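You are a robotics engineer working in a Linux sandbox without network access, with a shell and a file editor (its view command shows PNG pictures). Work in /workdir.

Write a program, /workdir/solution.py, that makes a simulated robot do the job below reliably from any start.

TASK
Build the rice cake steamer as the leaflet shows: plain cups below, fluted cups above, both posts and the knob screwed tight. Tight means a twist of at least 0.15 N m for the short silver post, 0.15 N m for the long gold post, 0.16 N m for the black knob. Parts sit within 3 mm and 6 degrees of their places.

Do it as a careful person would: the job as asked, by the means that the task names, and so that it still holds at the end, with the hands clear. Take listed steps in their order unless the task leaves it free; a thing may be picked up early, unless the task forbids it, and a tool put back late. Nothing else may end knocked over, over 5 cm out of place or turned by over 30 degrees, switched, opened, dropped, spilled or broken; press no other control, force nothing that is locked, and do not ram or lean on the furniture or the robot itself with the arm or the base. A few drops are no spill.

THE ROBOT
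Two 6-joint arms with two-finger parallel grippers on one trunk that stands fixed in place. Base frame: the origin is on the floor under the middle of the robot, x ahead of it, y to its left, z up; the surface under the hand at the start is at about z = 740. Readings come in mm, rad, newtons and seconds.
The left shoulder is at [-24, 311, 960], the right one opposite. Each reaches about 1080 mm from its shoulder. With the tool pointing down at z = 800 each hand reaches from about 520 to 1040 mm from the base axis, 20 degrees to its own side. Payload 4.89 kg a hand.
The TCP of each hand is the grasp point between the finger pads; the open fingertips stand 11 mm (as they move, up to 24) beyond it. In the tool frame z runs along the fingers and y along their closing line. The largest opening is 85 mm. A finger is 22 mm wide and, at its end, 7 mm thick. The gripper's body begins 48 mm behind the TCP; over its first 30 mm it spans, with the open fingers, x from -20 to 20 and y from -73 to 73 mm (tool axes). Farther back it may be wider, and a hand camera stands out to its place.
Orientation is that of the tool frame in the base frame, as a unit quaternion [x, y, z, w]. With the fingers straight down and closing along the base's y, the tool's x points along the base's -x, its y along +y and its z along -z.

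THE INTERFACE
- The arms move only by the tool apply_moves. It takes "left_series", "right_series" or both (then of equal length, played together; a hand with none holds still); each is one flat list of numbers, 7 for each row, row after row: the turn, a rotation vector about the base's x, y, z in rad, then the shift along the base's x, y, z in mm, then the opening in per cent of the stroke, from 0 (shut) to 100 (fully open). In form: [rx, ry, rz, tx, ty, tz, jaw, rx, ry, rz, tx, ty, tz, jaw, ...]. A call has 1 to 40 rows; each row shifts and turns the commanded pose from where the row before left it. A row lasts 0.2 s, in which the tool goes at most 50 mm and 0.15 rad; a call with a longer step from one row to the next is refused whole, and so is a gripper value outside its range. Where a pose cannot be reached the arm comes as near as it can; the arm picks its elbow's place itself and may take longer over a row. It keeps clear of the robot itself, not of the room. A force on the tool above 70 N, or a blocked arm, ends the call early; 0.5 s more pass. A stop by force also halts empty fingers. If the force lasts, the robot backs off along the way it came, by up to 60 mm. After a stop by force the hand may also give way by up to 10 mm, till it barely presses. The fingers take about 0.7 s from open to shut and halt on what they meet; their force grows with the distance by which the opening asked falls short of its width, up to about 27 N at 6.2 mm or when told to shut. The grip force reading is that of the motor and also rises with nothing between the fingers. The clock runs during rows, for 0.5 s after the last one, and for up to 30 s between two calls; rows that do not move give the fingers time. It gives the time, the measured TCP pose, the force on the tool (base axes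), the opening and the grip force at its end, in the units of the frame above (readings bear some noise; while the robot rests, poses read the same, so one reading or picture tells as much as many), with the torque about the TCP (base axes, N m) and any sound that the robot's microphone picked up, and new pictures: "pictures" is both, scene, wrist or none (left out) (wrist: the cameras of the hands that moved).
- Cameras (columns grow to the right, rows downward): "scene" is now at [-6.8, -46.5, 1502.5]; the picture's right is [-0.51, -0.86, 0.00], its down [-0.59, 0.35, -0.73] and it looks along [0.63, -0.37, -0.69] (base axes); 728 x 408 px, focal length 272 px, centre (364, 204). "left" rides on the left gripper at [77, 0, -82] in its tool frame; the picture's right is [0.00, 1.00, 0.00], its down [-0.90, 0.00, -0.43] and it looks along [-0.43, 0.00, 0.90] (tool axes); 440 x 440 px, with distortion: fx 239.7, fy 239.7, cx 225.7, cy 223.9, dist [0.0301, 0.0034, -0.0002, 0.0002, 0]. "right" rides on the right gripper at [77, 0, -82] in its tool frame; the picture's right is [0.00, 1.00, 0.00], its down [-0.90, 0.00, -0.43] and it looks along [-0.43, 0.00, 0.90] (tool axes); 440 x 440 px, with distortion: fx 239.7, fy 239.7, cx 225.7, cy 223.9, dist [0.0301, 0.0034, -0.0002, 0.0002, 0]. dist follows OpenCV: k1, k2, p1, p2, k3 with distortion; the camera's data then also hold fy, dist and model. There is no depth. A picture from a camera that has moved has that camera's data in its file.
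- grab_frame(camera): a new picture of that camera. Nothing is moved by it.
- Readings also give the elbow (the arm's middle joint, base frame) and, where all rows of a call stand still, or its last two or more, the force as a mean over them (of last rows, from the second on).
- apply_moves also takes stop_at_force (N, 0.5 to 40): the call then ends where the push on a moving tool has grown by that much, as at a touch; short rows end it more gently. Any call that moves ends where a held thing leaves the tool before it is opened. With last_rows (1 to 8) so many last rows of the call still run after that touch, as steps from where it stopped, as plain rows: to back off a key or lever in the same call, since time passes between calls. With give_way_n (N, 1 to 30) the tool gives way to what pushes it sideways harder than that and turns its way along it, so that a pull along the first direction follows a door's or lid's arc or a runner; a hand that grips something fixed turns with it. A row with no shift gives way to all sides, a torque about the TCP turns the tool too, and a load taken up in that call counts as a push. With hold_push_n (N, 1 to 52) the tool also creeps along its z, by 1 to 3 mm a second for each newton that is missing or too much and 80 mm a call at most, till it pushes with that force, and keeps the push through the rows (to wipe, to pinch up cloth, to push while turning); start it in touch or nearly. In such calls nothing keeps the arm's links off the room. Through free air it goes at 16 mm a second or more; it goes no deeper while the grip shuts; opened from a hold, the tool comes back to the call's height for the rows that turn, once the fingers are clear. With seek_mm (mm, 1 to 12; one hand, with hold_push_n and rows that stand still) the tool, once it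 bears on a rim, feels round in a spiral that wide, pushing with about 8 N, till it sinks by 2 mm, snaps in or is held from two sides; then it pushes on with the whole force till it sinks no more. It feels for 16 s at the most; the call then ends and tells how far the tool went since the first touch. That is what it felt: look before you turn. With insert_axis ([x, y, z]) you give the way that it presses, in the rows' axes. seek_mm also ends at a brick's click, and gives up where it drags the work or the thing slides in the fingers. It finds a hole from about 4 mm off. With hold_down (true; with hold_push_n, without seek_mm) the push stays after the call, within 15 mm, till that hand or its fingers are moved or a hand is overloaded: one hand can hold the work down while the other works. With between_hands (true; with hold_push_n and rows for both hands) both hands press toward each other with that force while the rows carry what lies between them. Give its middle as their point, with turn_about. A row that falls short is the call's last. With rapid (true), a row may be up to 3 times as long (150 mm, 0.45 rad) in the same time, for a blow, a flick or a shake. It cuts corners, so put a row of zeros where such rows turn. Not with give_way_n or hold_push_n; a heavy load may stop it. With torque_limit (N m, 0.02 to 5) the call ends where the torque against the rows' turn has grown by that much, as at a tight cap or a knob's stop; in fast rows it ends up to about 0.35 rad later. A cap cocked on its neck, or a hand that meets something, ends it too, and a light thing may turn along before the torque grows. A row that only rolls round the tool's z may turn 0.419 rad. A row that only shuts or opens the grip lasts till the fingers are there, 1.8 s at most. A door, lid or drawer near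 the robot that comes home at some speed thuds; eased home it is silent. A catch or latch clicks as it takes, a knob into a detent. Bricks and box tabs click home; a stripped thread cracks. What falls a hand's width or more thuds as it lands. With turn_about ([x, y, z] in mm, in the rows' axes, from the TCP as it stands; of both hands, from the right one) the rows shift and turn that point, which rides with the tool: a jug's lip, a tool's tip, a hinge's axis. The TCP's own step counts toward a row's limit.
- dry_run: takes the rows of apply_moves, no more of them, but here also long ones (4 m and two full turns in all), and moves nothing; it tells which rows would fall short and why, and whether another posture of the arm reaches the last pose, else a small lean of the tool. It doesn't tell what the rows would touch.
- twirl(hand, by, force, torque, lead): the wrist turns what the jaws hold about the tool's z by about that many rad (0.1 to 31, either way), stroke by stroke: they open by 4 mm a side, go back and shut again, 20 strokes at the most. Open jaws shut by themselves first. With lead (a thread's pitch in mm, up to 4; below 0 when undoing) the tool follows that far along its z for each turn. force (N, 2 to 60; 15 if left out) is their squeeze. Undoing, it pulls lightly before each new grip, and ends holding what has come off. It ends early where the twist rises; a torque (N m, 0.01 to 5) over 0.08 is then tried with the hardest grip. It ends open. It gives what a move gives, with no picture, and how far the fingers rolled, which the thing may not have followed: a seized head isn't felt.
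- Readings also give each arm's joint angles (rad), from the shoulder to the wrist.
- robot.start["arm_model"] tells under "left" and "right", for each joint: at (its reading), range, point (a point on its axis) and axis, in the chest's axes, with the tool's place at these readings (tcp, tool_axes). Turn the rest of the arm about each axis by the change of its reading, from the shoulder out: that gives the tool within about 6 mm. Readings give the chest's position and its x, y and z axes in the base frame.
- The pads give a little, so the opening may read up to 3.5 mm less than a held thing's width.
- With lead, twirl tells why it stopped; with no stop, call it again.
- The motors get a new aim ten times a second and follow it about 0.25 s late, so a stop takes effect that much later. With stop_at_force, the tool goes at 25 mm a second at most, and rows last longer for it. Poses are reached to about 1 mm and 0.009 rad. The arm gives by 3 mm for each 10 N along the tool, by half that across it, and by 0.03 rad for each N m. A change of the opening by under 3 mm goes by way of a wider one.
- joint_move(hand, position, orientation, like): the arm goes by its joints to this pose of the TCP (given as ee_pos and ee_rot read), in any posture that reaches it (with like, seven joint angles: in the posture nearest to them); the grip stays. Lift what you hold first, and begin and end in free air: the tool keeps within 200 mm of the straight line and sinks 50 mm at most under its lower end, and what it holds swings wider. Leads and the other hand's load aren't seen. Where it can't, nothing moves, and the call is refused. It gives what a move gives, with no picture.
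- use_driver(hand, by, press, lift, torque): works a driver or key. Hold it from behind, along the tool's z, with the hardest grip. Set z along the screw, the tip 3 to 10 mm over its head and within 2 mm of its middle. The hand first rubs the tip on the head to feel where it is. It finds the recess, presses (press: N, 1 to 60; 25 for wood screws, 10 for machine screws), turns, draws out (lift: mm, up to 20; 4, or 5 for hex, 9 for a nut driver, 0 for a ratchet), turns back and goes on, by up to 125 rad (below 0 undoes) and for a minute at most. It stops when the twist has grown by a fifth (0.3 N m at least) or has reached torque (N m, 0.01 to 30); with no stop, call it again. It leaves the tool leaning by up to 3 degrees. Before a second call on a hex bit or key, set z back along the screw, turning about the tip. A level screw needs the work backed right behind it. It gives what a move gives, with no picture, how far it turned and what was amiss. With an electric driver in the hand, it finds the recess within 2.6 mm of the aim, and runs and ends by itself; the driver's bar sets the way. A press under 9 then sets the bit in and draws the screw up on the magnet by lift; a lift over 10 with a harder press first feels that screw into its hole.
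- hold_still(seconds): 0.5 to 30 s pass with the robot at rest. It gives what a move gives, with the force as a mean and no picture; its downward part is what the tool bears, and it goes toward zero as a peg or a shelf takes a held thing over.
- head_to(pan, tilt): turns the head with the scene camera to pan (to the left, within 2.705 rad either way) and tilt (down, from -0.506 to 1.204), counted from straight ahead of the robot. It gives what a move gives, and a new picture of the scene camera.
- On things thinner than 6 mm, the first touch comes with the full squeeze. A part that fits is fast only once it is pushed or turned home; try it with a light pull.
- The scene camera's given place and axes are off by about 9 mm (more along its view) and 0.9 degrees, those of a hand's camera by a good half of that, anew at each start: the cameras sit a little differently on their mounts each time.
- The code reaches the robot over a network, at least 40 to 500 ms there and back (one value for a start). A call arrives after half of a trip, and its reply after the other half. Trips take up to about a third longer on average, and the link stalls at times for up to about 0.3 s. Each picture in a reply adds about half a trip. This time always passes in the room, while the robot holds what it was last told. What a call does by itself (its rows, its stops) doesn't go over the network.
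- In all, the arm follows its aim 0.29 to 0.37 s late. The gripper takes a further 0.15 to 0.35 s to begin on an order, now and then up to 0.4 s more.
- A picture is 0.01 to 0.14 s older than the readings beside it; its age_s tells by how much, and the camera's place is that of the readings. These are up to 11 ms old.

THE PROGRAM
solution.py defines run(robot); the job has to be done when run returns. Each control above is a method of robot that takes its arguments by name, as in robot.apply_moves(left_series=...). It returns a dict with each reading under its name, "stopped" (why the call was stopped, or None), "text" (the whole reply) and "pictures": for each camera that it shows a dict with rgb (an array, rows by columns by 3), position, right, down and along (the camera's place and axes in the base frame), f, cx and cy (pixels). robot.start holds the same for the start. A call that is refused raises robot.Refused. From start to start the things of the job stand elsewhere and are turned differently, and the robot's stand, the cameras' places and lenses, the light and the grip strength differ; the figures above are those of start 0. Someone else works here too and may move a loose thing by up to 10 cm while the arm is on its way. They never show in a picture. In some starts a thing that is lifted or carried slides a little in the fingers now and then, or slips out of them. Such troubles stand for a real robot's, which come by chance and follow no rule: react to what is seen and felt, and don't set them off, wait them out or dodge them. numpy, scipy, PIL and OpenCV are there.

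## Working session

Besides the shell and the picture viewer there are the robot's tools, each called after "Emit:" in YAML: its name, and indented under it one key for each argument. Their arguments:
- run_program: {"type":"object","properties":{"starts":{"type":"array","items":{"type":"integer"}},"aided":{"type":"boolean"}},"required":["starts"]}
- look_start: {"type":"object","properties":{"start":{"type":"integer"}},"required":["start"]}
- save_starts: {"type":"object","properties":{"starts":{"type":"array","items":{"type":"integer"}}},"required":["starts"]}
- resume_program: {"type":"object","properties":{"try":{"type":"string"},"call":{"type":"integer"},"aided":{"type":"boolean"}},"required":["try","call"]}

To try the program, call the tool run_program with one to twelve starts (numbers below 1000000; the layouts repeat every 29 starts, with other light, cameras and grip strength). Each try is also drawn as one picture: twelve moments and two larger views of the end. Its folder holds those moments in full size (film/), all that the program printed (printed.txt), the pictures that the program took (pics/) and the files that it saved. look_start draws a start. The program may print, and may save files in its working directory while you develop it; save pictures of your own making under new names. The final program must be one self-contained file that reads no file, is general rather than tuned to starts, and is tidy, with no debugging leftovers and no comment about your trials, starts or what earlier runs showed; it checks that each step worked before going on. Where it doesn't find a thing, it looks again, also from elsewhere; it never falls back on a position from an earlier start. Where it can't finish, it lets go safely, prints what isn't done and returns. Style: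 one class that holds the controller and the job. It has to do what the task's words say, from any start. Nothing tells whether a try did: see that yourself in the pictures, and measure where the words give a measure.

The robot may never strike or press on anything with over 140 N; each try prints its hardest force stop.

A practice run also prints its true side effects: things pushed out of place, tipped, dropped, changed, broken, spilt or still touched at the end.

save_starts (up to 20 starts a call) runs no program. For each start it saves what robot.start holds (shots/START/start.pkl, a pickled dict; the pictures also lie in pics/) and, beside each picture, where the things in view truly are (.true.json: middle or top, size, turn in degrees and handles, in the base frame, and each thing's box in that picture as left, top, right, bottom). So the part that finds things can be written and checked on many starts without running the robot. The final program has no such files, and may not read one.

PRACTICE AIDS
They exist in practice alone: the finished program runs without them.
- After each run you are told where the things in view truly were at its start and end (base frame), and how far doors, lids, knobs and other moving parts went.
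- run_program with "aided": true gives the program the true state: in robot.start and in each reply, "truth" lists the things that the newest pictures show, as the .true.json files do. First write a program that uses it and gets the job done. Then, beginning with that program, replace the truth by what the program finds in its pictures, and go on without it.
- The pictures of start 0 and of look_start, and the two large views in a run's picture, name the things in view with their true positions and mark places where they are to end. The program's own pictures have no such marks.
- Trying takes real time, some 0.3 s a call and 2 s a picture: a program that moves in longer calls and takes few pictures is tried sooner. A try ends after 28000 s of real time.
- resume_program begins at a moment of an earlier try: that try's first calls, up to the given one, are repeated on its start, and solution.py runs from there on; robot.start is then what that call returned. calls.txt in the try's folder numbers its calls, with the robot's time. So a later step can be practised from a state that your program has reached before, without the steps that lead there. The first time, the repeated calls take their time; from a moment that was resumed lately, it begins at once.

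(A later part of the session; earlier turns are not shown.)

```bash
cd /workdir && ls && wc -l main.py dev.py solution.py && sed -n 1,420p main.py
```

```text
base.py
cal.py
circ.py
col.py
collect.py
crops.py
dev.py
drops.sh
exp1.py
exp2.py
exp3.py
exp4.py
exp5.py
exp6.py
hist.py
insp.pkl
insp.py
insp2.pkl
insp2.py
k.png
lay.py
main.py
main_v1.py
main_v2.py
main_v3.py
main_v4.py
main_v5.py
mont.py
mounts.pkl
off.py
ov.py
pics
rel.py
rng.sh
runs
short.sh
shots
show.py
solution.py
start0
t1.py
t2.py
tcal.py
tchart.py
tcups.py
tdet.py
tfall.py
thand.py
theap.py
tsc.py
tsc2.py
tseat.py
twide.py
verify.py
vis.py
vt.py
  1338 main.py
    83 dev.py
  1421 solution.py
  2842 total
"""Builds the rice cake steamer with the right arm and its wrist camera.

Lengths are in mm, angles in rad. Heights of parts count from their own foot, heights in the
stack from the bench top.
"""
from types import SimpleNamespace as Record

import cv2
import numpy as np
from scipy.ndimage import map_coordinates, maximum_filter
from scipy.optimize import least_squares
from scipy.spatial.transform import Rotation

# The robot.
SHOULDER = np.array([60.0, -420.0, 960.0])
LEFT_REST = np.array([450.0, 300.0, 1080.0])
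LENS_PLACE = np.array([77.0, 0.0, -81.5])
LENS_AXES = Rotation.from_matrix([[0, -0.903, -0.4297], [1, 0, 0], [0, -0.4297, 0.903]]).as_matrix()
STROKE = 85.0
FULL_STRETCH = 800.0
ROLL_RANGE = 2.85
UP = np.array([0.0, 0.0, 1.0])
STILL = np.zeros(6)

# The part of the bench that is searched, and the spots (reach, bearing in degrees) looked at for it.
FIELD_CENTRE, FIELD_HALF = SHOULDER[:2] + [620, -40], 500
SURVEY = ((420, -40), (450, 0), (700, -35), (720, -8), (700, 20), (930, 10))
SURE = 0.8    # the likeness above which a part counts as recognised


def kind(colour, radius, face, top, foot=0.0, grasp=0.0, width=0.0, mouth=0.0, thread=0.0, facets=0):
    """A sort of part: the radius and height of its widest face, its full height, the radius of its
    foot, the tool's height and opening when it is held, the height at which its bore begins, the
    length of its thread (one turn a mm) and the number of flats round it."""
    return Record(colour=colour, radius=radius, face=face, top=top, foot=foot, grasp=grasp, width=width,
                  mouth=mouth, thread=thread, facets=facets, wide=radius > 30)


KINDS = {
    'pan': kind('grey', 88, 28.6, 61),
    'cover': kind('grey', 81.2, 2.8, 38, grasp=49, width=24.5, mouth=23),
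    'plate': kind('grey', 78.2, 3, 16, grasp=28.7, width=23),
    'plain cup': kind('grey', 22.5, 25, 25, foot=16, grasp=38, width=44),
    'fluted cup': kind('gold', 22.1, 25, 25, foot=16, grasp=38, width=43),
    'knob': kind('dark', 15, 18, 24, foot=8.5, grasp=29, width=31, thread=6, facets=8),
    'gold post': kind('gold', 11, 44, 72, foot=10, grasp=40, width=21.5, thread=4, facets=12),
    'silver post': kind('bright', 11, 34, 63, foot=10, grasp=32, width=21.5, thread=4, facets=12),
    'spacer': kind('red', 10, 24, 24, foot=10, grasp=30, width=19),
}
LOOSE = [name for name in KINDS if name != 'pan']
BORE, STUD, KNOB_NECK = 3.5, 3.0, 7.0
PITCH = 2 * np.pi / 5
HOLE_CIRCLE = 52.0
DOTS = np.array([r * np.exp(1j * PITCH * (k + 0.5)) for r in (24, 60, 69) for k in range(5)])
CUP_RIM = 12.5       # above the plate
PLATE_DRAG = 0.13    # tightening the gold post and the knob takes the upper plate along by this angle
TWIST = 0.23         # N m: what is asked, and a margin for the noise of the reading

# The leaflet: each part with the height at which its foot ends up.
STEPS = (('spacer', 8), ('plate', 32), ('silver post', 48), ('plain cup', 22.5), ('plate', 82),
         ('gold post', 98), ('fluted cup', 72.5), ('cover', 120), ('knob', 158))


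def ramp(value, low, high):
    return np.clip((value - low) / (high - low), 0, 1)


def wrap(angle, period=2 * np.pi):
    return (angle + period / 2) % period - period / 2


def heading(vector):
    return float(np.arctan2(vector[1], vector[0]))


def along(angle):
    return np.array([np.cos(angle), np.sin(angle)])


def gap(a, b):
    return float(np.linalg.norm(np.subtract(a[:2], b[:2])))


def attitude(yaw, pitch):
    """Tool axes: fingers down, the camera looking towards yaw, the tips swung forward by pitch."""
    return Rotation.from_euler('ZY', [yaw, np.pi - pitch]).as_matrix()


def stretch(place, yaw, pitch):
    """How far upper arm and forearm must span for this pose of the tool."""
    fingers = attitude(yaw, pitch)[:, 2]
    wrist = place - 242 * fingers - SHOULDER
    swing = heading(wrist) - np.arcsin(min(1.0, 127 / np.hypot(*wrist[:2])))
    across = np.append(along(swing + np.pi / 2), 0)
    link = np.cross(fingers, across)
    return np.linalg.norm(wrist - 127 * across - 100 * link / np.linalg.norm(link))


def within_reach(place, yaw, pitch):
    """The place itself, or the nearest one towards the shoulder that the arm can reach."""
    inward = np.append(along(heading(SHOULDER - place)), 0)
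    for _ in range(2):
        place = place + inward * max(0.0, stretch(place, yaw, pitch) - FULL_STRETCH - 4)
    return place


def tip_length(opening):
    return float(np.interp(opening, [30, 45, 85], [24, 22, 11]))


def hand_points(opening):
    """Points all over the gripper and its camera, in tool axes."""
    half, tip = opening / 2, tip_length(opening)
    sections = np.array([    # z, the half width in x, the inner and outer y
        (tip, 11, half, half + 8), (tip - 22, 12, half, half + 14), (tip - 44, 18, half, half + 28),
        (-50, 20, 0, half / 2 + 50), (-78, 20, 0, 73), (-88, 38, 0, 20), (-140, 42, 0, 30), (-200, 42, 0, 30)])
    sections = np.vstack([np.linspace(a, b, int((a[0] - b[0]) / 15) + 2) for a, b in zip(sections, sections[1:])])
    gripper = [(x, side * y, z) for z, depth, inner, outer in sections for x in (-depth, 0, depth)
               for y in np.linspace(inner, outer, int((outer - inner) / 15) + 2) for side in (-1, 1)]
    fittings = [(x, y, z) for x in (-56, 65, 82, 99) for y in (-25, -12, 0, 12, 25) for z in (-80, -95, -110, -125)]
    return np.array(gripper + fittings)


def annulus(inner, outer, step):
    n = int(outer / step) + 1
    r = np.hypot(*np.mgrid[-n:n + 1, -n:n + 1]) * step
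    weights = ramp(r, outer + step / 2, outer - step / 2)
    return weights * ramp(r, inner - step / 2, inner + step / 2) if inner > 0 else weights


def local_mean(image, seen, weights, least=0.55):
    """The weighted mean of an image round each cell, over those cells that were seen."""
    weights = (weights / weights.sum()).astype(np.float32)
    total, cover = (cv2.filter2D(layer, -1, weights, borderType=cv2.BORDER_CONSTANT) for layer in (image, seen))
    return total / np.maximum(cover, least)


def circle(radius, height, count=72):
    return np.c_[radius * along(np.arange(count) * 2 * np.pi / count).T, np.full(count, height)]


def level_grid(centre, height, half, step):
    ticks = np.arange(-half, half + step / 2, step)
    x, y = np.meshgrid(centre[0] + ticks, centre[1] + ticks)
    return np.stack([x, y, np.full_like(x, height)], -1)


def lying_pose(shape):
    """For a part on its side: the slope of its axis, and how far along the axis and how high
    above the bench it is gripped."""
    if shape.radius < 20:
        return 0.0, max(14.0, shape.face / 2), shape.radius
    slope = np.arctan2(shape.radius - shape.foot, shape.face)
    return slope, shape.face, shape.radius * np.cos(slope)


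def lying_outline(shape, direction, step):
    """The outline from above of a part on its side, as a picture centred on where it is gripped."""
    slope, middle, _ = lying_pose(shape)
    axes = Rotation.from_euler('ZY', [direction, np.pi / 2 - slope]).as_matrix()
    pieces = [(circle(shape.foot, 0), circle(shape.radius, shape.face)),
              (circle(STUD, shape.face), circle(STUD, shape.top))]
    if shape is KINDS['knob']:
        pieces = [(circle(shape.foot, 0), circle(shape.foot, KNOB_NECK)),
                  (circle(shape.radius, KNOB_NECK), circle(shape.radius, shape.top))]
    n = int((max(shape.top - middle, 30) + 10) / step)
    outline = np.zeros((2 * n + 1, 2 * n + 1), np.uint8)
    for piece in pieces:
        corners = ((np.vstack(piece) - middle * UP) @ axes.T)[:, :2] / step + n
        cv2.fillConvexPoly(outline, cv2.convexHull(np.round(16 * corners).astype(np.int32)), 1, shift=4)
    return outline


def between_pads(shape, direction, yaw, ahead):
    """What upright fingers meet of a lying part, some way ahead of its middle: where, and how wide."""
    outline = lying_outline(shape, direction - yaw, 1.0)
    n = len(outline) // 2
    across = np.flatnonzero(outline[:, n + ahead - 11:n + ahead + 12].any(1)) - n
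    return ahead * along(yaw) + across.mean() * along(yaw + np.pi / 2), len(across) - 1


def resting_ways(name, step):
    """How a small part may come to rest when it is dropped: the way, the height of its outline
    from above, and that outline for each direction of its top."""
    def disc(radius):
        return {0.0: np.pad(annulus(0, radius, step) > 0.5, int(8 / step)).astype(np.uint8)}

    shape = KINDS[name]
    directions = np.radians(np.arange(0, 360, 6 * step))
    yield 'lying', lying_pose(shape)[2], {angle: lying_outline(shape, angle, step) for angle in directions}
    if name == 'knob':
        yield 'upturned', shape.face, disc(shape.radius + 1)
    if 'cup' in name:
        yield 'upturned', shape.top, disc(shape.foot + 2)    # its wall mirrors the bench
        yield 'heaped', shape.top + 6, disc(shape.radius)
        yield 'heaped', shape.top + 20, disc(shape.radius)


class SteamerBuilder:
    """The controller of the arm and the job that it does.

    A step that goes wrong but can be tried again raises RuntimeError; a part that is not to be
    had raises LookupError.
    """

    def __init__(self, robot):
        self.robot = robot
        self.state = robot.start
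        self.opening = STROKE
        self.aim = self.tcp               # where the tool is commanded to be
        self.doubt = np.ones(3)           # the variance of that, in units of the arm's own scatter
        self.mount = np.zeros(6)          # how the camera is off its drawing: shift and turn
        self.green = [-0.4, -0.2, 4.3]    # the bench's colour as this camera shows it
        self.table = 740.0
        self.bench = None                 # for a grid of spots, the distances to its edge and to foreign things
        self.parts = []                   # the loose parts that stand on the bench
        self.misses = []                  # the parts that were tried for in vain
        self.blocked = []                 # the grasps at which the fingers met something on their way down
        self.held = None
        self.lost = None                  # the kind of the part that has just been dropped
        self.picky = True                 # whether a part that sits oddly in the fingers is taken anew
        self.axis = None                  # where the pan's rod stands
        self.facing = 0.0
        self.rod_top = KINDS['pan'].top
        self.disc = kind('grey', KINDS['pan'].radius, KINDS['pan'].face, 0)
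        self.last_look = None             # the stack as it was before the present part was fetched
        self.tiers = []                   # the heights of the plates on the rod
        self.holes = 0.0                  # the direction of the top plate's first hole
        self.holes_below = 0.0            # and that of the plate under it
        self.filled = set()               # the holes of the top plate that have their cup

    # ------------------------------------------------------------------ motion

    @property
    def tcp(self):
        return np.array(self.state['right_ee_pos'], float)

    @property
    def axes(self):
        return Rotation.from_quat(self.state['right_ee_rot']).as_matrix()

    @property
    def angles(self):
        """Yaw, unwrapped by the joints, and pitch of the tool."""
        axes, joints = self.axes, self.state['right_joint angles']
        rough = joints[0] - joints[6]
        yaw = rough + wrap(heading(axes[:, 1]) - np.pi / 2 - rough)
        return yaw, float(np.arctan2(axes[:2, 2] @ along(yaw), -axes[2, 2]))

    def follow(self, rows, options):
        """Keeps track of the commanded place, which stops and pushes change by unknown amounts."""
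        way, stopped = np.sum(rows, 0)[3:], self.state['stopped']
        self.aim = self.aim + way
        error = self.tcp - self.aim
        if 'hold_push_n' in options:
            error[2] -= 0.3 * self.state['right_wrist_force'][2]
        if stopped and 'stop_at_force' in options and 'line' in stopped:
            unit = way / np.linalg.norm(way)
            self.aim, self.doubt = self.aim + unit * (unit @ error), np.maximum(self.doubt, np.abs(unit))
        elif not stopped and 'hold_push_n' in options and 'seek_mm' not in options:
            self.aim[2], self.doubt[2] = self.aim[2] + error[2], 1.0
        elif stopped or 'seek_mm' in options or np.linalg.norm(error) > 7:
            self.aim, self.doubt = self.aim + error, np.ones(3)
        elif way.any():
            self.doubt = self.doubt / (1 + self.doubt)
            self.aim = self.aim + self.doubt * error

    def play(self, rows, **options):
        """Runs rows of turn and shift with the present opening; returns why they stopped, if so."""
        jaw = 100 * self.opening / STROKE
        for first in range(0, len(rows), 40):
            batch = rows[first:first + 40]
            self.state = self.robot.apply_moves(right_series=[float(v) for row in batch for v in (*row, jaw)], **options)
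            self.follow(batch, options)
            if self.held and self.opening == 0 and self.state['right_width'] < self.held.width - 8:
                self.lost, self.held = self.held.name, None
                raise RuntimeError(f'the {self.lost} slipped out of the fingers')
            if self.state['stopped']:
                break
        return self.state['stopped']

    def leg(self, start, end, across):
        """Poses (x, y, z, yaw, pitch) from one to the other, eased in and out and kept within reach.

        A leg across the bench stays low and rises only where things stand in the way.
        """
        poses = np.linspace(start, end, 50)
        if across:
            floor = self.safe_height(poses)
            floor = np.minimum(np.maximum.accumulate(floor), np.maximum.accumulate(floor[::-1])[::-1])
            dip = np.minimum(0, floor - np.linspace(floor[0], floor[-1], len(floor)))
            poses[1:-1, 2] = np.maximum(floor, poses[:, 2] + dip)[1:-1]
        for pose in poses[1:]:
            pose[:3] = within_reach(pose[:3], *pose[3:])
        steps = np.diff(poses, axis=0, prepend=poses[:1])
        rows = np.maximum(np.linalg.norm(steps[:, :3], axis=1) / 30, np.linalg.norm(steps[:, 3:], axis=1) / 0.085).cumsum()
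        marks = rows[-1] * (1 - np.cos(np.linspace(0, np.pi, max(3, int(rows[-1]) + 2))[1:])) / 2
        return list(np.transpose([np.interp(marks, rows, column) for column in poses.T]))

    def move(self, *goals, across=None):
        """Goes through poses given as (place, yaw, pitch); across is the index of a leg across the bench."""
        poses = [np.append(self.aim, self.angles)]
        for index, (place, yaw, pitch) in enumerate(goals):
            poses += self.leg(poses[-1], np.append(within_reach(place, yaw, pitch), [yaw, pitch]), index == across)
        frames = Rotation.from_matrix([self.axes] + [attitude(*pose[3:]) for pose in poses[1:]])
        rows = np.c_[(frames[1:] * frames[:-1].inv()).as_rotvec(), np.diff(poses, axis=0)[:, :3]]
        parts = int(np.linalg.norm(rows[0, :3]) / 0.12) + 1    # the first row also takes out any sideways lean
        if self.play([*[rows[0] / parts] * parts, *rows[1:], STILL]):
            raise RuntimeError(f'a move was stopped ({self.state["stopped"]})')
        if np.linalg.norm(self.tcp - poses[-1][:3]) > 10:
            raise RuntimeError('a move fell short')

    def shift(self, offset, step=25.0, **options):
        """Moves in a straight line without turning, by at most step a row."""
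        count = max(1, int(np.ceil(np.linalg.norm(offset) / step)))
        return self.play([[0, 0, 0, *np.divide(offset, count)]] * count + [STILL], **options)

    def roll(self, angle, step, rise=0.0, **options):
        """Turns about the vertical, by at most step a row."""
        count = max(1, int(np.ceil(abs(angle) / step)))
        return self.play([[0, 0, angle / count, 0, 0, rise / count]] * count, **options)

    def grip(self, opening):
        self.opening = opening
        self.play([STILL])
        return self.state['right_width']

    def safe_height(self, spots):
        """The heights of the tool at which it and its load clear everything round these spots."""
        spots, tallest = np.array(spots)[:, :2], KINDS['gold post'].top
        hang, span, lowest, things = 26.0, 100.0, tallest, []
        if self.held:
            hang, lowest = max(hang, np.linalg.norm(self.held.foot)), KINDS['plain cup'].top
            span = max(KINDS[self.held.name].radius + 25, 45 + 100 * abs(np.sin(self.held.lean)))
            things = [(np.linalg.norm(spots - p.xy, axis=1) - KINDS[p.name].radius, KINDS[p.name].top) for p in self.parts]
            things.append((self.from_foreign(spots), tallest))
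        if self.axis is not None:
            things.append((np.linalg.norm(spots - self.axis, axis=1) - KINDS['pan'].radius, self.rod_top))
        tops = [np.full(len(spots), lowest)] + [top - 1.2 * np.maximum(0, distance - span) for distance, top in things]
        return self.table + np.max(tops, 0) + hang + 15

    def travel(self, place, yaw, pitch):
        """Goes to a pose: up, across the bench and down."""
        first, last = self.safe_height([self.aim, place])
        up = [(np.append(self.aim[:2], first), *self.angles)] if self.aim[2] < first - 3 else []
        over = [(np.append(place[:2], last), yaw, pitch)] if place[2] < last - 3 else []
        self.move(*up, *over, (place, yaw, pitch), across=len(up))

    # ------------------------------------------------------------------ the camera

    def picture(self):
        """A picture from the wrist, with its colours sorted relative to the green of the bench."""
        shot = self.robot.grab_frame(camera='right')['pictures']['right']
        view = Record(rgb=shot['rgb'].astype(np.float32), tcp=self.tcp, axes=self.axes,
                      focal=np.array([shot['f'], shot['fy']]), centre=np.array([shot['cx'], shot['cy']]),
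                      dist=np.array(shot['dist']), opening=self.state['right_width'])
        red, light, blue = np.moveaxis(np.log(cv2.GaussianBlur(view.rgb, (0, 0), 0.7) + 6), -1, 0)
        red, blue = red - light, blue - light
        green = (red + blue < -0.25) & (red < -0.05) & (blue > -0.6) & (light > np.log(35))
        if green.sum() > 8000:
            self.green = [np.median(channel[green]) for channel in (red, blue, light)]
        red, blue, light = (a - b for a, b in zip((red, blue, light), self.green))
        colours = {'red': ramp(red + blue, 0.6, 1.0), 'gold': ramp(-blue, 0.2, 0.5) * ramp(red, 0.15, 0.35)}
        grey = ramp(red + blue, 0.1, 0.25) * (1 - colours['red']) * ramp(-blue, 0.3, 0.1)
        view.colours = dict(colours, grey=grey, bright=grey * ramp(light, -0.1, 0.2),
                            dark=grey * ramp(light, 0.15, -0.1),
                            bench=ramp(red + blue, 0.25, 0.1) * ramp(red, 0.3, 0.15))
        return view

    def camera(self, view, mount=None):
        mount = self.mount if mount is None else mount
        return (view.tcp + view.axes @ (LENS_PLACE + mount[:3]),
                view.axes @ LENS_AXES @ Rotation.from_rotvec(mount[3:]).as_matrix())

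    def project(self, view, points, mount=None):
        place, axes = self.camera(view, mount)
        seen = (points - place) @ axes
        x, y = np.moveaxis(np.clip(seen[..., :2] / np.maximum(seen[..., 2:], 1), -2, 2), -1, 0)
        k1, k2, p1, p2, k3 = view.dist
        r = x * x + y * y
        scale = 1 + r * (k1 + r * (k2 + r * k3))
        return np.stack([x * scale + 2 * p1 * x * y + p2 * (r + 2 * x * x),
                         y * scale + 2 * p2 * x * y + p1 * (r + 2 * y * y)], -1) * view.focal + view.centre

    def blank(self, mask, view, points):
        cv2.fillConvexPoly(mask, cv2.convexHull(np.round(self.project(view, points)).astype(np.int32)), 0)

    def unhidden(self, view):
        """Which pixels the gripper leaves free."""
        mask = np.ones(view.rgb.shape[:2], np.float32)
        half, tip = view.opening / 2, tip_length(view.opening)
        pad = [(12, half - 0.5, tip + 1), (12, half + 10, tip + 1), (12, half - 0.5, tip - 40), (15, half + 20, tip - 36)]
        link = [(14, half, tip - 40), (20, half + 30, tip - 38), (22, 5, -70), (22, 76, -70)]
        body = [(40, 0, -60), (40, 45, -60), (40, 0, -70)]
        for piece in (pad, link, body):
            for side in (-1, 1):
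                corners = np.array([(front * x, side * y, z) for x, y, z in piece for front in (-1, 1)])
                self.blank(mask, view, view.tcp + corners @ view.axes.T)
        return mask

    def beside_load(self, view):
        """Which pixels neither the gripper nor its load hides."""
        mask = self.unhidden(view)
        if self.held:
            shape = KINDS[self.held.name]
            outline = np.vstack([circle(shape.radius + 3, -z) for z in (0, shape.face)]) + self.held.foot
            self.blank(mask, view, view.tcp + outline @ view.axes.T)
        return mask

    def beside_stack(self, view):
        """Which pixels neither the gripper nor the steamer hides."""
        mask = self.unhidden(view)
        if self.axis is not None:
            rings = [circle(KINDS['pan'].radius + 1, KINDS['pan'].face), circle(8, self.rod_top + 3),
                     circle(self.disc.radius + 1, self.disc.face + 14)]
            self.blank(mask, view, np.vstack(rings) + np.append(self.axis, self.table))
        return mask

    @staticmethod
    def sample(image, pixels):
```

```bash
cd /workdir && sed -n 420,900p main.py
```

```text
    def sample(image, pixels):
        return cv2.remap(image, pixels.astype(np.float32), None, cv2.INTER_LINEAR)

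    def look_at(self, xy, distance, yaw, pitch):
        """Takes a picture of a spot on the bench, leaning the hand out as far as the reach needs."""
        sight = LENS_PLACE + distance * np.array([-0.146, 0, 0.989])
        while True:
            place = np.append(xy, self.table) - attitude(yaw, pitch) @ sight
            if stretch(place, yaw, pitch) < FULL_STRETCH - 10 or pitch > 0.9:
                break
            pitch += 0.05
        self.travel(place, yaw, pitch)
        return self.picture()

    # ------------------------------------------------------------------ recognising parts

    def on_bench(self, points):
        """How far points lie inside the bench's outline."""
        if self.bench is None:
            return np.full(points.shape[:-1], np.inf)
        return self.sample(self.bench.inside, (points[..., :2] - FIELD_CENTRE + FIELD_HALF) / 4)

    def from_foreign(self, points):
        """How far points lie from the things on the bench that are not part of the steamer."""
        cells = (points[..., 1::-1] - FIELD_CENTRE[::-1] + FIELD_HALF) / 4
        return map_coordinates(self.bench.room, np.moveaxis(cells, -1, 0), order=1, mode='nearest')

    def top_view(self, views, masks, colour, height, centre, half, step):
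        """Merges views on a level grid: where they show this colour, and where nothing in the way."""
        grid = level_grid(centre, self.table + height, half, step)
        alike, clear, weight = (np.zeros(grid.shape[:2], np.float32) for _ in range(3))
        for view, mask in zip(views, masks):
            lens, pixels = self.camera(view)[0], self.project(view, grid)
            behind = lens + (grid - lens) * (1 + height / (lens[2] - self.table - height))
            free = self.sample(mask, pixels) * (self.on_bench(behind) > 4)
            share = free * (300 / np.linalg.norm(grid - lens, axis=-1)) ** 4
            same, bench = (self.sample(view.colours[name], pixels) for name in (colour, 'bench'))
            alike += share * same
            clear = np.maximum(clear, free * np.maximum(bench, 0.4 * (1 - same)))
            weight += share
        return Record(xy=grid[..., :2], alike=alike / (weight + 1e-6), clear=clear.astype(np.float32),
                      seen=(weight > 1e-4).astype(np.float32), possible=self.on_bench(grid) > 8)

    def likeness(self, views, masks, shape, centre, half, step, lift=0):
        """For each spot of a grid, how well a part of this shape standing there fits the views."""
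        top = self.top_view(views, masks, shape.colour, shape.face + lift, centre, half, step)

        def mean(image, inner, outer):
            return local_mean(image, top.seen, annulus(inner, outer, step), 0.4 if shape.wide else 0.55)

        inner = shape.radius - 8 if shape.wide else 5 * (shape is KINDS['gold post'])
        solid = 0.8 if shape is KINDS['gold post'] else 1.0    # its stud hides some of its face
        halo = shape.radius + (4 if shape.colour == 'red' else 2)
        score = ramp(mean(top.alike, inner, shape.radius - 1.5), 0, solid) * mean(top.clear, halo, halo + 6)
        if shape is KINDS['plate']:
            score *= ramp(mean(top.clear, 42, 62), 0.15, 0.35)
        elif shape is KINDS['cover'] or shape is KINDS['pan']:
            score *= ramp(mean(top.clear, 42, 62), 0.3, 0.1)
        return top.xy, score * top.possible

    def detect(self, views, centre, half, names, step=2.0):
        """The parts that stand in a square of the bench, best first."""
        masks = [self.beside_stack(view) for view in views]
        found = []
        for name in names:
            grid, score = self.likeness(views, masks, KINDS[name], centre, half, step)
            for i, j in np.argwhere((score == maximum_filter(score, 9)) & (score > (0.55 if KINDS[name].wide else 0.68))):
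                found.append(Record(name=name, xy=grid[i, j], score=score[i, j]))
        kept = []
        if self.axis is not None:
            found = [part for part in found if gap(part.xy, self.axis) > KINDS['pan'].radius]
        for part in sorted(found, key=lambda p: -p.score - 0.3 * KINDS[p.name].wide):
            if all(gap(part.xy, other.xy) > KINDS[part.name].radius + KINDS[other.name].radius - 6 for other in kept):
                kept.append(part)
        return kept

    def fallen_likeness(self, views, name, centre, half, step):
        """For each way and direction in which a dropped part may rest, a grid and how well it fits there."""
        shape, masks = KINDS[name], [self.beside_stack(view) for view in views]
        if shape.wide:
            for lift in (0, 10, 20, 30):
                yield 'heaped', 0.0, *self.likeness(views, masks, shape, centre, half, step, lift)
            return
        for way, height, outlines in resting_ways(name, step):
            top = self.top_view(views, masks, shape.colour, height, centre, half, step)
            coloured = top.possible * ramp(local_mean(top.alike, top.seen, annulus(0, 7, step)), 0.2, 0.5)
            for direction, outline in outlines.items():
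                inside, outside = (step * cv2.distanceTransform(image, cv2.DIST_L2, 5) for image in (outline, 1 - outline))
                yield way, direction, top.xy, (
                    coloured * local_mean(top.seen - top.clear, top.seen, (inside > 0) & (inside < 6), 0.8)
                    * local_mean(top.clear, top.seen, (outside > 1) & (outside < 6), 0.8))

    def detect_fallen(self, views, name, centre, half, step):
        """The best match for a dropped part of this kind, among the things that are not accounted for."""
        best, unknown, wide = Record(score=0.0), None, KINDS[name].wide
        for way, direction, grid, score in self.fallen_likeness(views, name, centre, half, step):
            if unknown is None:
                unknown = self.from_foreign(grid) > (30 if wide else 5)
                for other in self.parts:
                    if other.score > SURE and not self.missed(other):
                        unknown &= np.linalg.norm(grid - other.xy, axis=-1) > KINDS[other.name].radius / (2 if wide else 1)
            score = score * unknown
            if score.max() > best.score:
                best = Record(score=score.max(), way=way, direction=direction, xy=grid.reshape(-1, 2)[score.argmax()])
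        return best

    def fit_rings(self, view, mask, rings, origin, axes=np.eye(3), channel=0, **ranges):
        """Fits rings about an origin to the edges in one colour channel of a picture.

        A ring is (radius, height, side), side being 1 if it is lighter inside, -1 if darker and 0 if
        either; of a ring below the origin only the near side counts. The keywords x, y, z, tilt_x,
        tilt_y and grow (of the radii) name what is free, and how far. Gives the pose found, and as
        support the share of the visible outline that lies on an edge.
        """
        local = np.vstack([circle(radius, height) for radius, height, _ in rings])
        radial = np.vstack([circle(1, 0) for _ in rings])
        sides = np.repeat([ring[2] for ring in rings], len(local) // len(rings))[:, None]
        limits = np.array(list(ranges.values()), float)
        sight = self.camera(view)[0] - origin
        visible = (local[:, 2] >= 0) | (radial @ axes.T @ sight > 0.2 * np.linalg.norm(sight))

        def pose(values):
            free = dict(zip(ranges, values))
            x, y, z, tilt_x, tilt_y, grow = (free.get(key, 0.0) for key in ('x', 'y', 'z', 'tilt_x', 'tilt_y', 'grow'))
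            return Record(origin=origin + axes @ [x, y, z], grow=grow, tilt=np.hypot(tilt_x, tilt_y), support=0.0,
                          axes=axes @ Rotation.from_rotvec([tilt_x, tilt_y, 0]).as_matrix())

        def outline(values, offset=0.0):
            now = pose(values)
            return self.project(view, now.origin + (local + now.grow * radial + offset) @ now.axes.T)

        def misfit(values):
            return np.sum((outline(values) - pixels) * normal, 1)

        values = np.zeros(len(ranges))
        for search in (True, False, False):
            pixels = outline(values)
            normal = (outline(values, 0.1 * np.cross(UP, radial)) - pixels)[:, ::-1] * [1, -1]
            normal *= np.sign(np.sum((outline(values, 0.1 * radial) - pixels) * normal, 1))[:, None]
            normal /= np.linalg.norm(normal, axis=1)[:, None] + 1e-12
            slopes = np.array([misfit(values + step) for step in np.diag(limits)])
            span = np.ceil(1 + np.abs(slopes).sum(0).max()) if search else 1.5
            line = pixels[:, None] + np.arange(-span - 0.5, span + 0.6, 0.25)[:, None] * normal[:, None]
            level = map_coordinates(view.rgb[..., channel], [line[..., 1], line[..., 0]], order=3, mode='nearest')
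            free = (self.sample(mask, line) > 0.99) & visible[:, None]
            falls = (level[:, :-4] - level[:, 4:]) * (free[:, :-4] & free[:, 4:]) / (level.mean(1)[:, None] + 20)
            falls = np.where(sides == 0, np.abs(falls), falls * sides)
            if search:
                most = 20 if len(ranges) < 4 else 5
                ticks = [np.linspace(-1, 1, 2 * int(min(np.abs(slope).max() / 0.7, most)) + 3) for slope in slopes]
                trials = np.stack(np.meshgrid(*ticks), -1).reshape(-1, len(values))
                columns = np.clip(np.round((trials @ slopes + span) * 4).astype(int), 0, falls.shape[1] - 1)
                values = limits * trials[np.tanh(falls / 0.12)[np.arange(len(local)), columns].sum(1).argmax()]
                continue
            peak = falls.argmax(1)
            good = free.all(1) & (falls.max(1) > 0.035) & (peak > 0) & (peak < falls.shape[1] - 1)
            if good.sum() < 8:
                return pose(values)
            result = least_squares(lambda v: (misfit(v) - (peak / 4 - span))[good], values,
                                   loss='cauchy', f_scale=0.5, x_scale=limits)
            values = result.x
        found = pose(values)
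        found.support = np.sum(np.abs(result.fun) < 1.0) / max(free.all(1).sum(), 12)
        return found

    def measure(self, view, name, xy):
        """The exact place of a part that stands near xy, or None if its outline is not there."""
        shape, mask = KINDS[name], self.unhidden(view)
        if name == 'knob':
            grid, score = self.likeness([view], [mask], shape, xy, 30, 0.5)
            score[np.linalg.norm(grid - xy, axis=-1) > 6] = 0
            xy = grid[score > score.max() - 0.02].mean(0)
            upturned = self.find_bore(view, shape, np.append(xy, self.table), 5).light < 0.65
            return xy if score.max() > 0.7 and not upturned else None
        rings = [(shape.radius, shape.face, 1)]
        if name in ('spacer', 'plate', 'cover'):
            rings.append((BORE, shape.top, -1))
        found = self.fit_rings(view, mask, rings, np.append(xy, self.table), x=4, y=4, grow=0.5)
        return found.origin[:2] if found.support > 0.45 and abs(found.grow) < 1.5 else None

    def find_bore(self, view, shape, origin, reach):
        """The spot on top of a part near origin that looks most like a bore, and its relative brightness."""
        grid = level_grid(origin, origin[2] + shape.top, 30, 0.5)
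        light = self.sample(view.rgb.mean(2), self.project(view, grid)) + 10
        inside, around = (local_mean(light, np.ones_like(light), annulus(*radii, 0.5)) for radii in ((0, BORE), (5, 9)))
        near = np.linalg.norm(grid[..., :2] - origin[:2], axis=-1) < reach
        ratio = (inside / around)[near]
        return Record(xy=grid[near][ratio.argmin(), :2], light=ratio.min())

    def plate_turn(self, view, xy):
        """The direction of a hole of a plate that lies on the bench."""
        pixels = self.project(view, circle(HOLE_CIRCLE, 3, 180) + np.append(xy, self.table))[None]
        free, bench = self.sample(self.unhidden(view), pixels)[0], self.sample(view.colours['bench'], pixels)[0]
        waves = along(np.arange(180) * np.pi / 18)
        weights = np.linalg.lstsq(np.c_[waves.T, np.ones(180)] * free[:, None], bench * free, rcond=None)[0]
        return heading(weights) / 5

    # ------------------------------------------------------------------ calibration

    def plate_dots(self, view, xy):
        """The small holes of a plate near xy: their indices in DOTS, and their places as x + iy."""
        grid = level_grid(xy, self.table + 3, 110, 0.4)
        pixels = self.project(view, grid)
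        free = self.sample(cv2.erode(self.unhidden(view), np.ones((9, 9)), borderValue=0), pixels)
        light = np.log(self.sample(view.rgb.mean(2), pixels) + 10)
        depth = cv2.morphologyEx(light, cv2.MORPH_BLACKHAT, cv2.getStructuringElement(cv2.MORPH_ELLIPSE, (21, 21)))
        count, labels, stats, _ = cv2.connectedComponentsWithStats((depth > 0.35).astype(np.uint8))
        spots = []
        for i in range(1, count):
            if 40 < stats[i, 4] < 220 and stats[i, 2:4].max() < 20 and free[labels == i].min() > 0.9:
                patch = cv2.dilate((labels == i).astype(np.uint8), np.ones((3, 3))) > 0
                spots.append(np.average(grid[patch][:, :2], 0, 1 - np.exp(-depth[patch])) @ [1, 1j])
        spots, best, most = np.array(spots), None, 7
        for first in spots:
            for second in spots:
                scale = (second - first) / (DOTS[6] - DOTS[5])
                model = first + scale * (DOTS - DOTS[5])
                if 0.88 < abs(scale) < 1.12 and abs(model.mean() - xy @ [1, 1j]) < 40:
                    distance = np.abs(model[:, None] - spots)
                    met = distance.min(1) < 2.5
                    if met.sum() > most:
                        most = met.sum()
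                        best = Record(index=np.flatnonzero(met), spots=spots[distance.argmin(1)[met]],
                                      centre=model.mean(), turn=np.angle(scale))
        return best

    def calibrate(self, xy):
        """Finds how the camera sits on the hand, from the small holes of a plate seen from all round."""
        radial = heading(xy - SHOULDER[:2])
        sightings = []
        for turn, pitch, distance in ((0, 0, 240), (1.3, 0, 230), (0, 0.5, 250), (-1.3, 0, 230), (-0.3, 0, 185)):
            view = self.look_at(xy, distance, radial + turn, pitch)
            dots = self.plate_dots(view, xy)
            if dots:
                sightings.append((view, dots))
        if len(sightings) < 4:
            return False
        first = sightings[0][1]
        pairs = []
        for view, dots in sightings:
            steps = int(np.round((dots.turn - first.turn) / PITCH))
            spots = np.c_[dots.spots.real, dots.spots.imag, np.full(len(dots.spots), self.table + 3)]
            pairs.append((view, DOTS[dots.index] * np.exp(1j * PITCH * steps), self.project(view, spots)))

        def misfit(values):
            errors = [[(values[2] - self.table) * 2]]
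            for view, model, pixels in pairs:
                turned = model * np.exp(1j * values[3])
                points = values[:3] + np.c_[turned.real, turned.imag, np.full(len(model), 3)]
                errors.append((self.project(view, points, values[4:]) - pixels).ravel())
            return np.concatenate(errors)

        result = least_squares(misfit, [first.centre.real, first.centre.imag, self.table, first.turn, *self.mount],
                               loss='soft_l1', f_scale=0.3, x_scale='jac')
        if np.std(result.fun) > 0.45:
            return False
        self.table, self.mount = result.x[2], result.x[4:]
        return True

    # ------------------------------------------------------------------ the map of the bench

    def survey(self, twist):
        """Pictures of the whole field from above; twist swings all the viewpoints round the shoulder."""
        self.opening = STROKE
        spots = [(reach, np.radians(degrees) + twist) for reach, degrees in SURVEY]
        return [self.look_at(SHOULDER[:2] + reach * along(angle), 400, angle + 2 * twist, -0.15) for reach, angle in spots]

    def chart(self, views):
        """Finds the bench's outline, the parts on it and the foreign things."""
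        grid = level_grid(FIELD_CENTRE, self.table, FIELD_HALF, 4)
        shown = [self.sample(view.colours['bench'] * self.unhidden(view), self.project(view, grid)) for view in views]
        green = (np.max(shown, 0) > 0.4).astype(np.uint8)
        _, labels, stats, _ = cv2.connectedComponentsWithStats(cv2.morphologyEx(green, cv2.MORPH_OPEN, np.ones((5, 5))))
        rows, columns = np.nonzero((labels > 0) & (stats[labels, 4] >= stats[1:, 4].max(initial=0) / 20))
        outline = np.zeros_like(green)
        if len(rows):
            cv2.fillConvexPoly(outline, cv2.convexHull(np.c_[columns, rows].astype(np.int32)), 1)
        self.bench = Record(inside=4 * cv2.distanceTransform(outline, cv2.DIST_L2, 5), spots=grid[..., :2].reshape(-1, 2))
        self.parts = self.detect(views, FIELD_CENTRE, FIELD_HALF, KINDS)
        free = cv2.morphologyEx(green, cv2.MORPH_CLOSE, np.ones((5, 5))) | (self.bench.inside < 14)
        for part in self.parts:
            free[np.linalg.norm(grid[..., :2] - part.xy, axis=-1) < KINDS[part.name].radius + 20] = 1
        self.bench.room = 4 * cv2.distanceTransform(free, cv2.DIST_L2, 5)

    def take_note(self, view, xy):
        """Brings the map up to date with the parts that a picture shows round a spot."""
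        lens = self.camera(view)[0]
        for new in self.detect([view], xy, 200, LOOSE):
            if gap(new.xy, lens) > 0.5 * (lens[2] - self.table):
                new.score = min(new.score, SURE - 0.01)    # seen at a slant, one thing looks like another
            old = next((p for p in self.parts if p.name == new.name and gap(p.xy, new.xy) < KINDS[p.name].radius), None)
            if old and new.score > min(old.score, SURE - 0.02):
                old.xy, old.score = new.xy, max(old.score, new.score)
            elif not old and (new.score > SURE - 0.02 or gap(new.xy, xy) < 15):
                self.parts.append(new)

    def look_round(self, xy):
        self.opening = STROKE
        self.take_note(self.look_at(xy, 360, heading(xy - SHOULDER[:2]), -0.1), xy)

    def missed(self, part):
        return sum(miss.name == part.name and gap(miss.xy, part.xy) < 15 for miss in self.misses)

    def forget_misses(self, xy):
        self.misses = [miss for miss in self.misses if gap(miss.xy, xy) > 25]

    def prepare(self):
        """Parks the left arm, calibrates the camera and finds the pan and the parts."""
        way = LEFT_REST - self.state['left_ee_pos']
        count = int(np.linalg.norm(way) / 35) + 1
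        self.state = self.robot.apply_moves(left_series=[0, 0, 0, *map(float, way / count), 100] * count)
        calibrated = False
        for twist in (0.0, 0.12, -0.12):
            views = self.survey(twist)
            if not calibrated:
                plates = self.detect(views, FIELD_CENTRE, FIELD_HALF, ['plate'], 4.0)[:2]
                calibrated = any(self.calibrate(p.xy) for p in sorted(plates, key=lambda p: gap(p.xy, SHOULDER)))
            self.chart(views)
            pans = [part for part in self.parts if part.name == 'pan']
            if calibrated and pans:
                self.axis, self.facing = pans[0].xy, heading(pans[0].xy)
                self.parts = [part for part in self.parts if part.name != 'pan']
                return
        raise LookupError('the pan and a plate were not both found')

    # ------------------------------------------------------------------ picking up and putting down

    def clearance(self, part, place, axes, opening):
        """The least distance between the hand, here and on its way down, and all things but this part."""
        points = place + hand_points(opening) @ axes.T
        pillars = [(self.axis, KINDS['pan'].radius, KINDS['pan'].face), (self.axis, 12, self.rod_top),
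                   (self.axis, self.disc.radius, self.disc.face + 18)]
        for other in self.parts:
            if part is None or gap(other.xy, part.xy) > KINDS[part.name].radius + 5:
                shape = KINDS[other.name]
                pillars += [(other.xy, shape.radius, shape.face + 6), (other.xy, min(13, shape.radius), shape.top)]
                if other.name == 'cover':
                    pillars.append((other.xy, 50, 18))
        things = [(np.linalg.norm(points[:, :2] - xy, axis=1) - radius, top) for xy, radius, top in pillars]
        if part is None:
            things.append((self.from_foreign(points) - 4, 35))
        return min(np.maximum(distance, points[:, 2] - self.table - top).min() for distance, top in things)

    def grasp_place(self, name, xy, yaw, pitch):
        """Where the tool stands to hold a part; a leaning hand takes it with the corner of its pads."""
        shape, axes = KINDS[name], attitude(yaw, pitch)
        tip = tip_length(shape.width)
        corner = 11 * np.clip(pitch / 0.78, -1, 1)
        contact = np.append(xy, self.table + shape.grasp - tip + (11 - abs(corner)) * abs(np.sin(pitch)))
        return contact - axes @ [corner, 0, tip]

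    @staticmethod
    def leaning_yaw(xy, pitch):
        """The yaw at which a hand with this pitch has its wrist towards the shoulder."""
        return heading(xy - SHOULDER[:2]) + (0.25 - np.pi if pitch < -0.1 else 0.0)

    def plan_grasp(self, part):
        """Yaw and pitch for a grasp: upright if it can be reached, and clear of the neighbours."""
        upright = [(self.facing + turn, 0.0) for turn in np.arange(-1.6, 1.61, 0.1)]
        leaning = [(self.leaning_yaw(part.xy, -lean) + turn, -lean)
                   for lean in np.arange(0.2, 0.95, 0.05) for turn in (0, 0.2, 0.4)]
        blocked = [grasp.yaw for grasp in self.blocked if gap(grasp.xy, part.xy) < 10]
        best, merit = None, -np.inf
        for yaw, pitch in upright + leaning:
            place = self.grasp_place(part.name, part.xy, yaw, pitch)
            if stretch(place + 20 * UP, yaw, pitch) < FULL_STRETCH - 3:
                room = self.clearance(part, place, attitude(yaw, pitch), KINDS[part.name].width + 16)
                value = min(room, 14) + min(room - 3, 0) * 10 - (30 - 10 * pitch if pitch else 3 * abs(yaw - self.facing))
                value -= 15 * sum(abs(wrap(yaw - old, np.pi)) < 0.5 for old in blocked)
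                if value > merit:
                    best, merit = (yaw, pitch), value
        return best

    def pick(self, part):
        """One attempt to take a part from where the map has it; tells whether it is in the hand."""
        shape, plan = KINDS[part.name], self.plan_grasp(part)
        if plan is None:
            return False
        yaw, pitch = plan
        back = attitude(yaw, pitch / 2)[:, 2] / attitude(yaw, pitch / 2)[2, 2]
        self.opening = STROKE if shape.wide else shape.width + 16
        self.travel(self.grasp_place(part.name, part.xy, yaw, pitch) + back * (118 - shape.grasp), yaw, pitch)
        view = self.picture()
        self.take_note(view, part.xy)
        xy = self.measure(view, part.name, part.xy)
        if xy is None:
            return False
        turn = self.plate_turn(view, xy) if part.name == 'plate' else 0.0
        place = self.grasp_place(part.name, xy, yaw, pitch)
        self.opening = shape.width + 16
        self.move((place + back * (shape.top - shape.grasp + 30), yaw, pitch))
        touched = self.shift(place - self.aim, 4, stop_at_force=5)
        if touched:
            self.blocked.append(Record(xy=xy, yaw=yaw))
        again = None if touched else self.measure(self.picture(), part.name, xy)
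        if again is None or gap(again, xy) > 2.5 or abs(self.grip(0) - shape.width) > 3:
            self.grip(shape.width + 16)
            self.shift(back * 40, 10)
            return False
        foot = self.axes.T @ (np.append(xy, self.table) - self.tcp) * [1, 0, 1]
        self.take_hold(part.name, foot, self.angles[1], turn - self.angles[0])
        self.parts = [other for other in self.parts if other is not part]
        self.shift(back * 12, 6)
        return True

    def close_at(self, place, width):
        """Lowers the open fingers to a place, or until they touch, and shuts them on a thing of about this width."""
        if self.shift(place - self.aim, 3, stop_at_force=4):
            self.shift(UP * (tip_length(width) - tip_length(self.opening) + 1))
        return self.grip(0)

    def take_hold(self, name, foot, lean, turn=0.0):
        """Notes a load: its foot in tool axes, the pitch at which it is upright, and its turn from the yaw."""
        self.held = Record(name=name, foot=foot, lean=lean, turn=turn,
                           width=min(self.state['right_width'], KINDS[name].width))

    def check_hold(self, view):
        """Makes sure that the load has not slid or tipped in the fingers."""
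        name, shape = self.held.name, KINDS[self.held.name]
        if name == 'knob' or not self.picky:
            return
        if shape.wide:
            rings = [(shape.radius, 0, 0), (BORE, shape.top - shape.face, -1)]
        else:
            rings = [(shape.radius - 0.3, 0, 0), (shape.foot, -shape.face, 0)]
        axes = view.axes * [1, -1, -1]
        origin = self.foot() + axes[:, 2] * shape.face
        channel = 2 * (shape.colour in ('gold', 'red'))
        found = self.fit_rings(view, self.unhidden(view), rings, origin, axes, channel, x=2, z=4, tilt_x=0.13, tilt_y=0.13)
        if found.support < 0.4 or np.linalg.norm(found.origin - origin) > 4.5 or found.tilt > np.radians(5):
            raise RuntimeError(f'the {name} has shifted in the fingers')

    def let_go(self, rise):
        """Opens the fingers just enough to be free, and lifts them."""
        self.held = None
        self.grip(min(self.state['right_width'] + 10, STROKE))
        self.shift(UP * rise, 15)

    def set_aside(self, swing=0.0):
        """Puts the load on a free spot in front of the pan, within an upright hand's reach; swing turns it."""
        name, pitch, spots = self.held.name, self.held.lean, self.bench.spots
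        shape = KINDS[name]
        room = np.minimum(self.bench.room, self.bench.inside).ravel()
        room = np.minimum(room, np.linalg.norm(spots - self.axis, axis=1) - KINDS['pan'].radius - 15)
        for other in self.parts:
            room = np.minimum(room, np.linalg.norm(spots - other.xy, axis=1) - KINDS[other.name].radius)
        merit = np.interp(room - shape.radius, [-100, 0, 35], [-600, 0, 35])
        merit -= 0.04 * np.linalg.norm(spots - self.tcp[:2], axis=1)
        for miss in self.misses[-3:]:    # something that was not recognised may lie there
            merit -= np.maximum(0, shape.radius + 50 - np.linalg.norm(spots - miss.xy, axis=1))
        reach = np.linalg.norm(spots - SHOULDER[:2], axis=1)
        merit[(reach > 870) | (reach < 500) | (np.linalg.norm(spots, axis=1) > np.linalg.norm(self.axis) - 20)] = -np.inf
        options = []
        for index in np.argsort(-merit)[:1200:15]:
            yaw = self.leaning_yaw(spots[index], pitch) + swing
            place = np.append(spots[index], self.table) - attitude(yaw, pitch) @ self.held.foot
            room = self.clearance(None, place, attitude(yaw, pitch), self.state['right_width'] + 10)
            options.append((merit[index] + np.interp(room, [-50, 3, 10], [-500, 9, 30]), spots[index], place, yaw))
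        _, xy, place, yaw = max(options, key=lambda option: option[0])
        self.travel(np.append(place[:2], max(self.safe_height([place])[0], place[2] + 20)), yaw, pitch)
        if self.shift(place + 16 * UP - self.aim, 4, stop_at_force=5):
            self.misses.append(Record(name=name, xy=xy))
            raise RuntimeError(f'something is in the way of the {name}')
        self.shift(UP * (place[2] - 24 - self.aim[2]), 1.8, stop_at_force=2.5)
        self.let_go(shape.top + 10)
        self.parts.append(Record(name=name, xy=xy, score=1.0))
        self.forget_misses(xy)

    def plan_rescue(self, name, found, failed):
        """How to grip a dropped part so that setting it down brings it nearer to standing.

        Where the hand cannot lean as far as a turn needs, the part is only moved to a better place.
        The yaws at which a grip has failed are shunned.
        """
        shape = KINDS[name]
        slope, middle, height = lying_pose(shape)
        forward, backward = 0.61, 0.61 + slope - np.pi / 2
        directions = found.direction + np.radians(np.arange(0, 360, 180 if shape.wide else 15))
        depth, grasps = 0.0, [(direction, 0.0, 0.0, 0) for direction in directions]
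        if found.way == 'lying':
            depth = min(10.0, height - 7.5)
```

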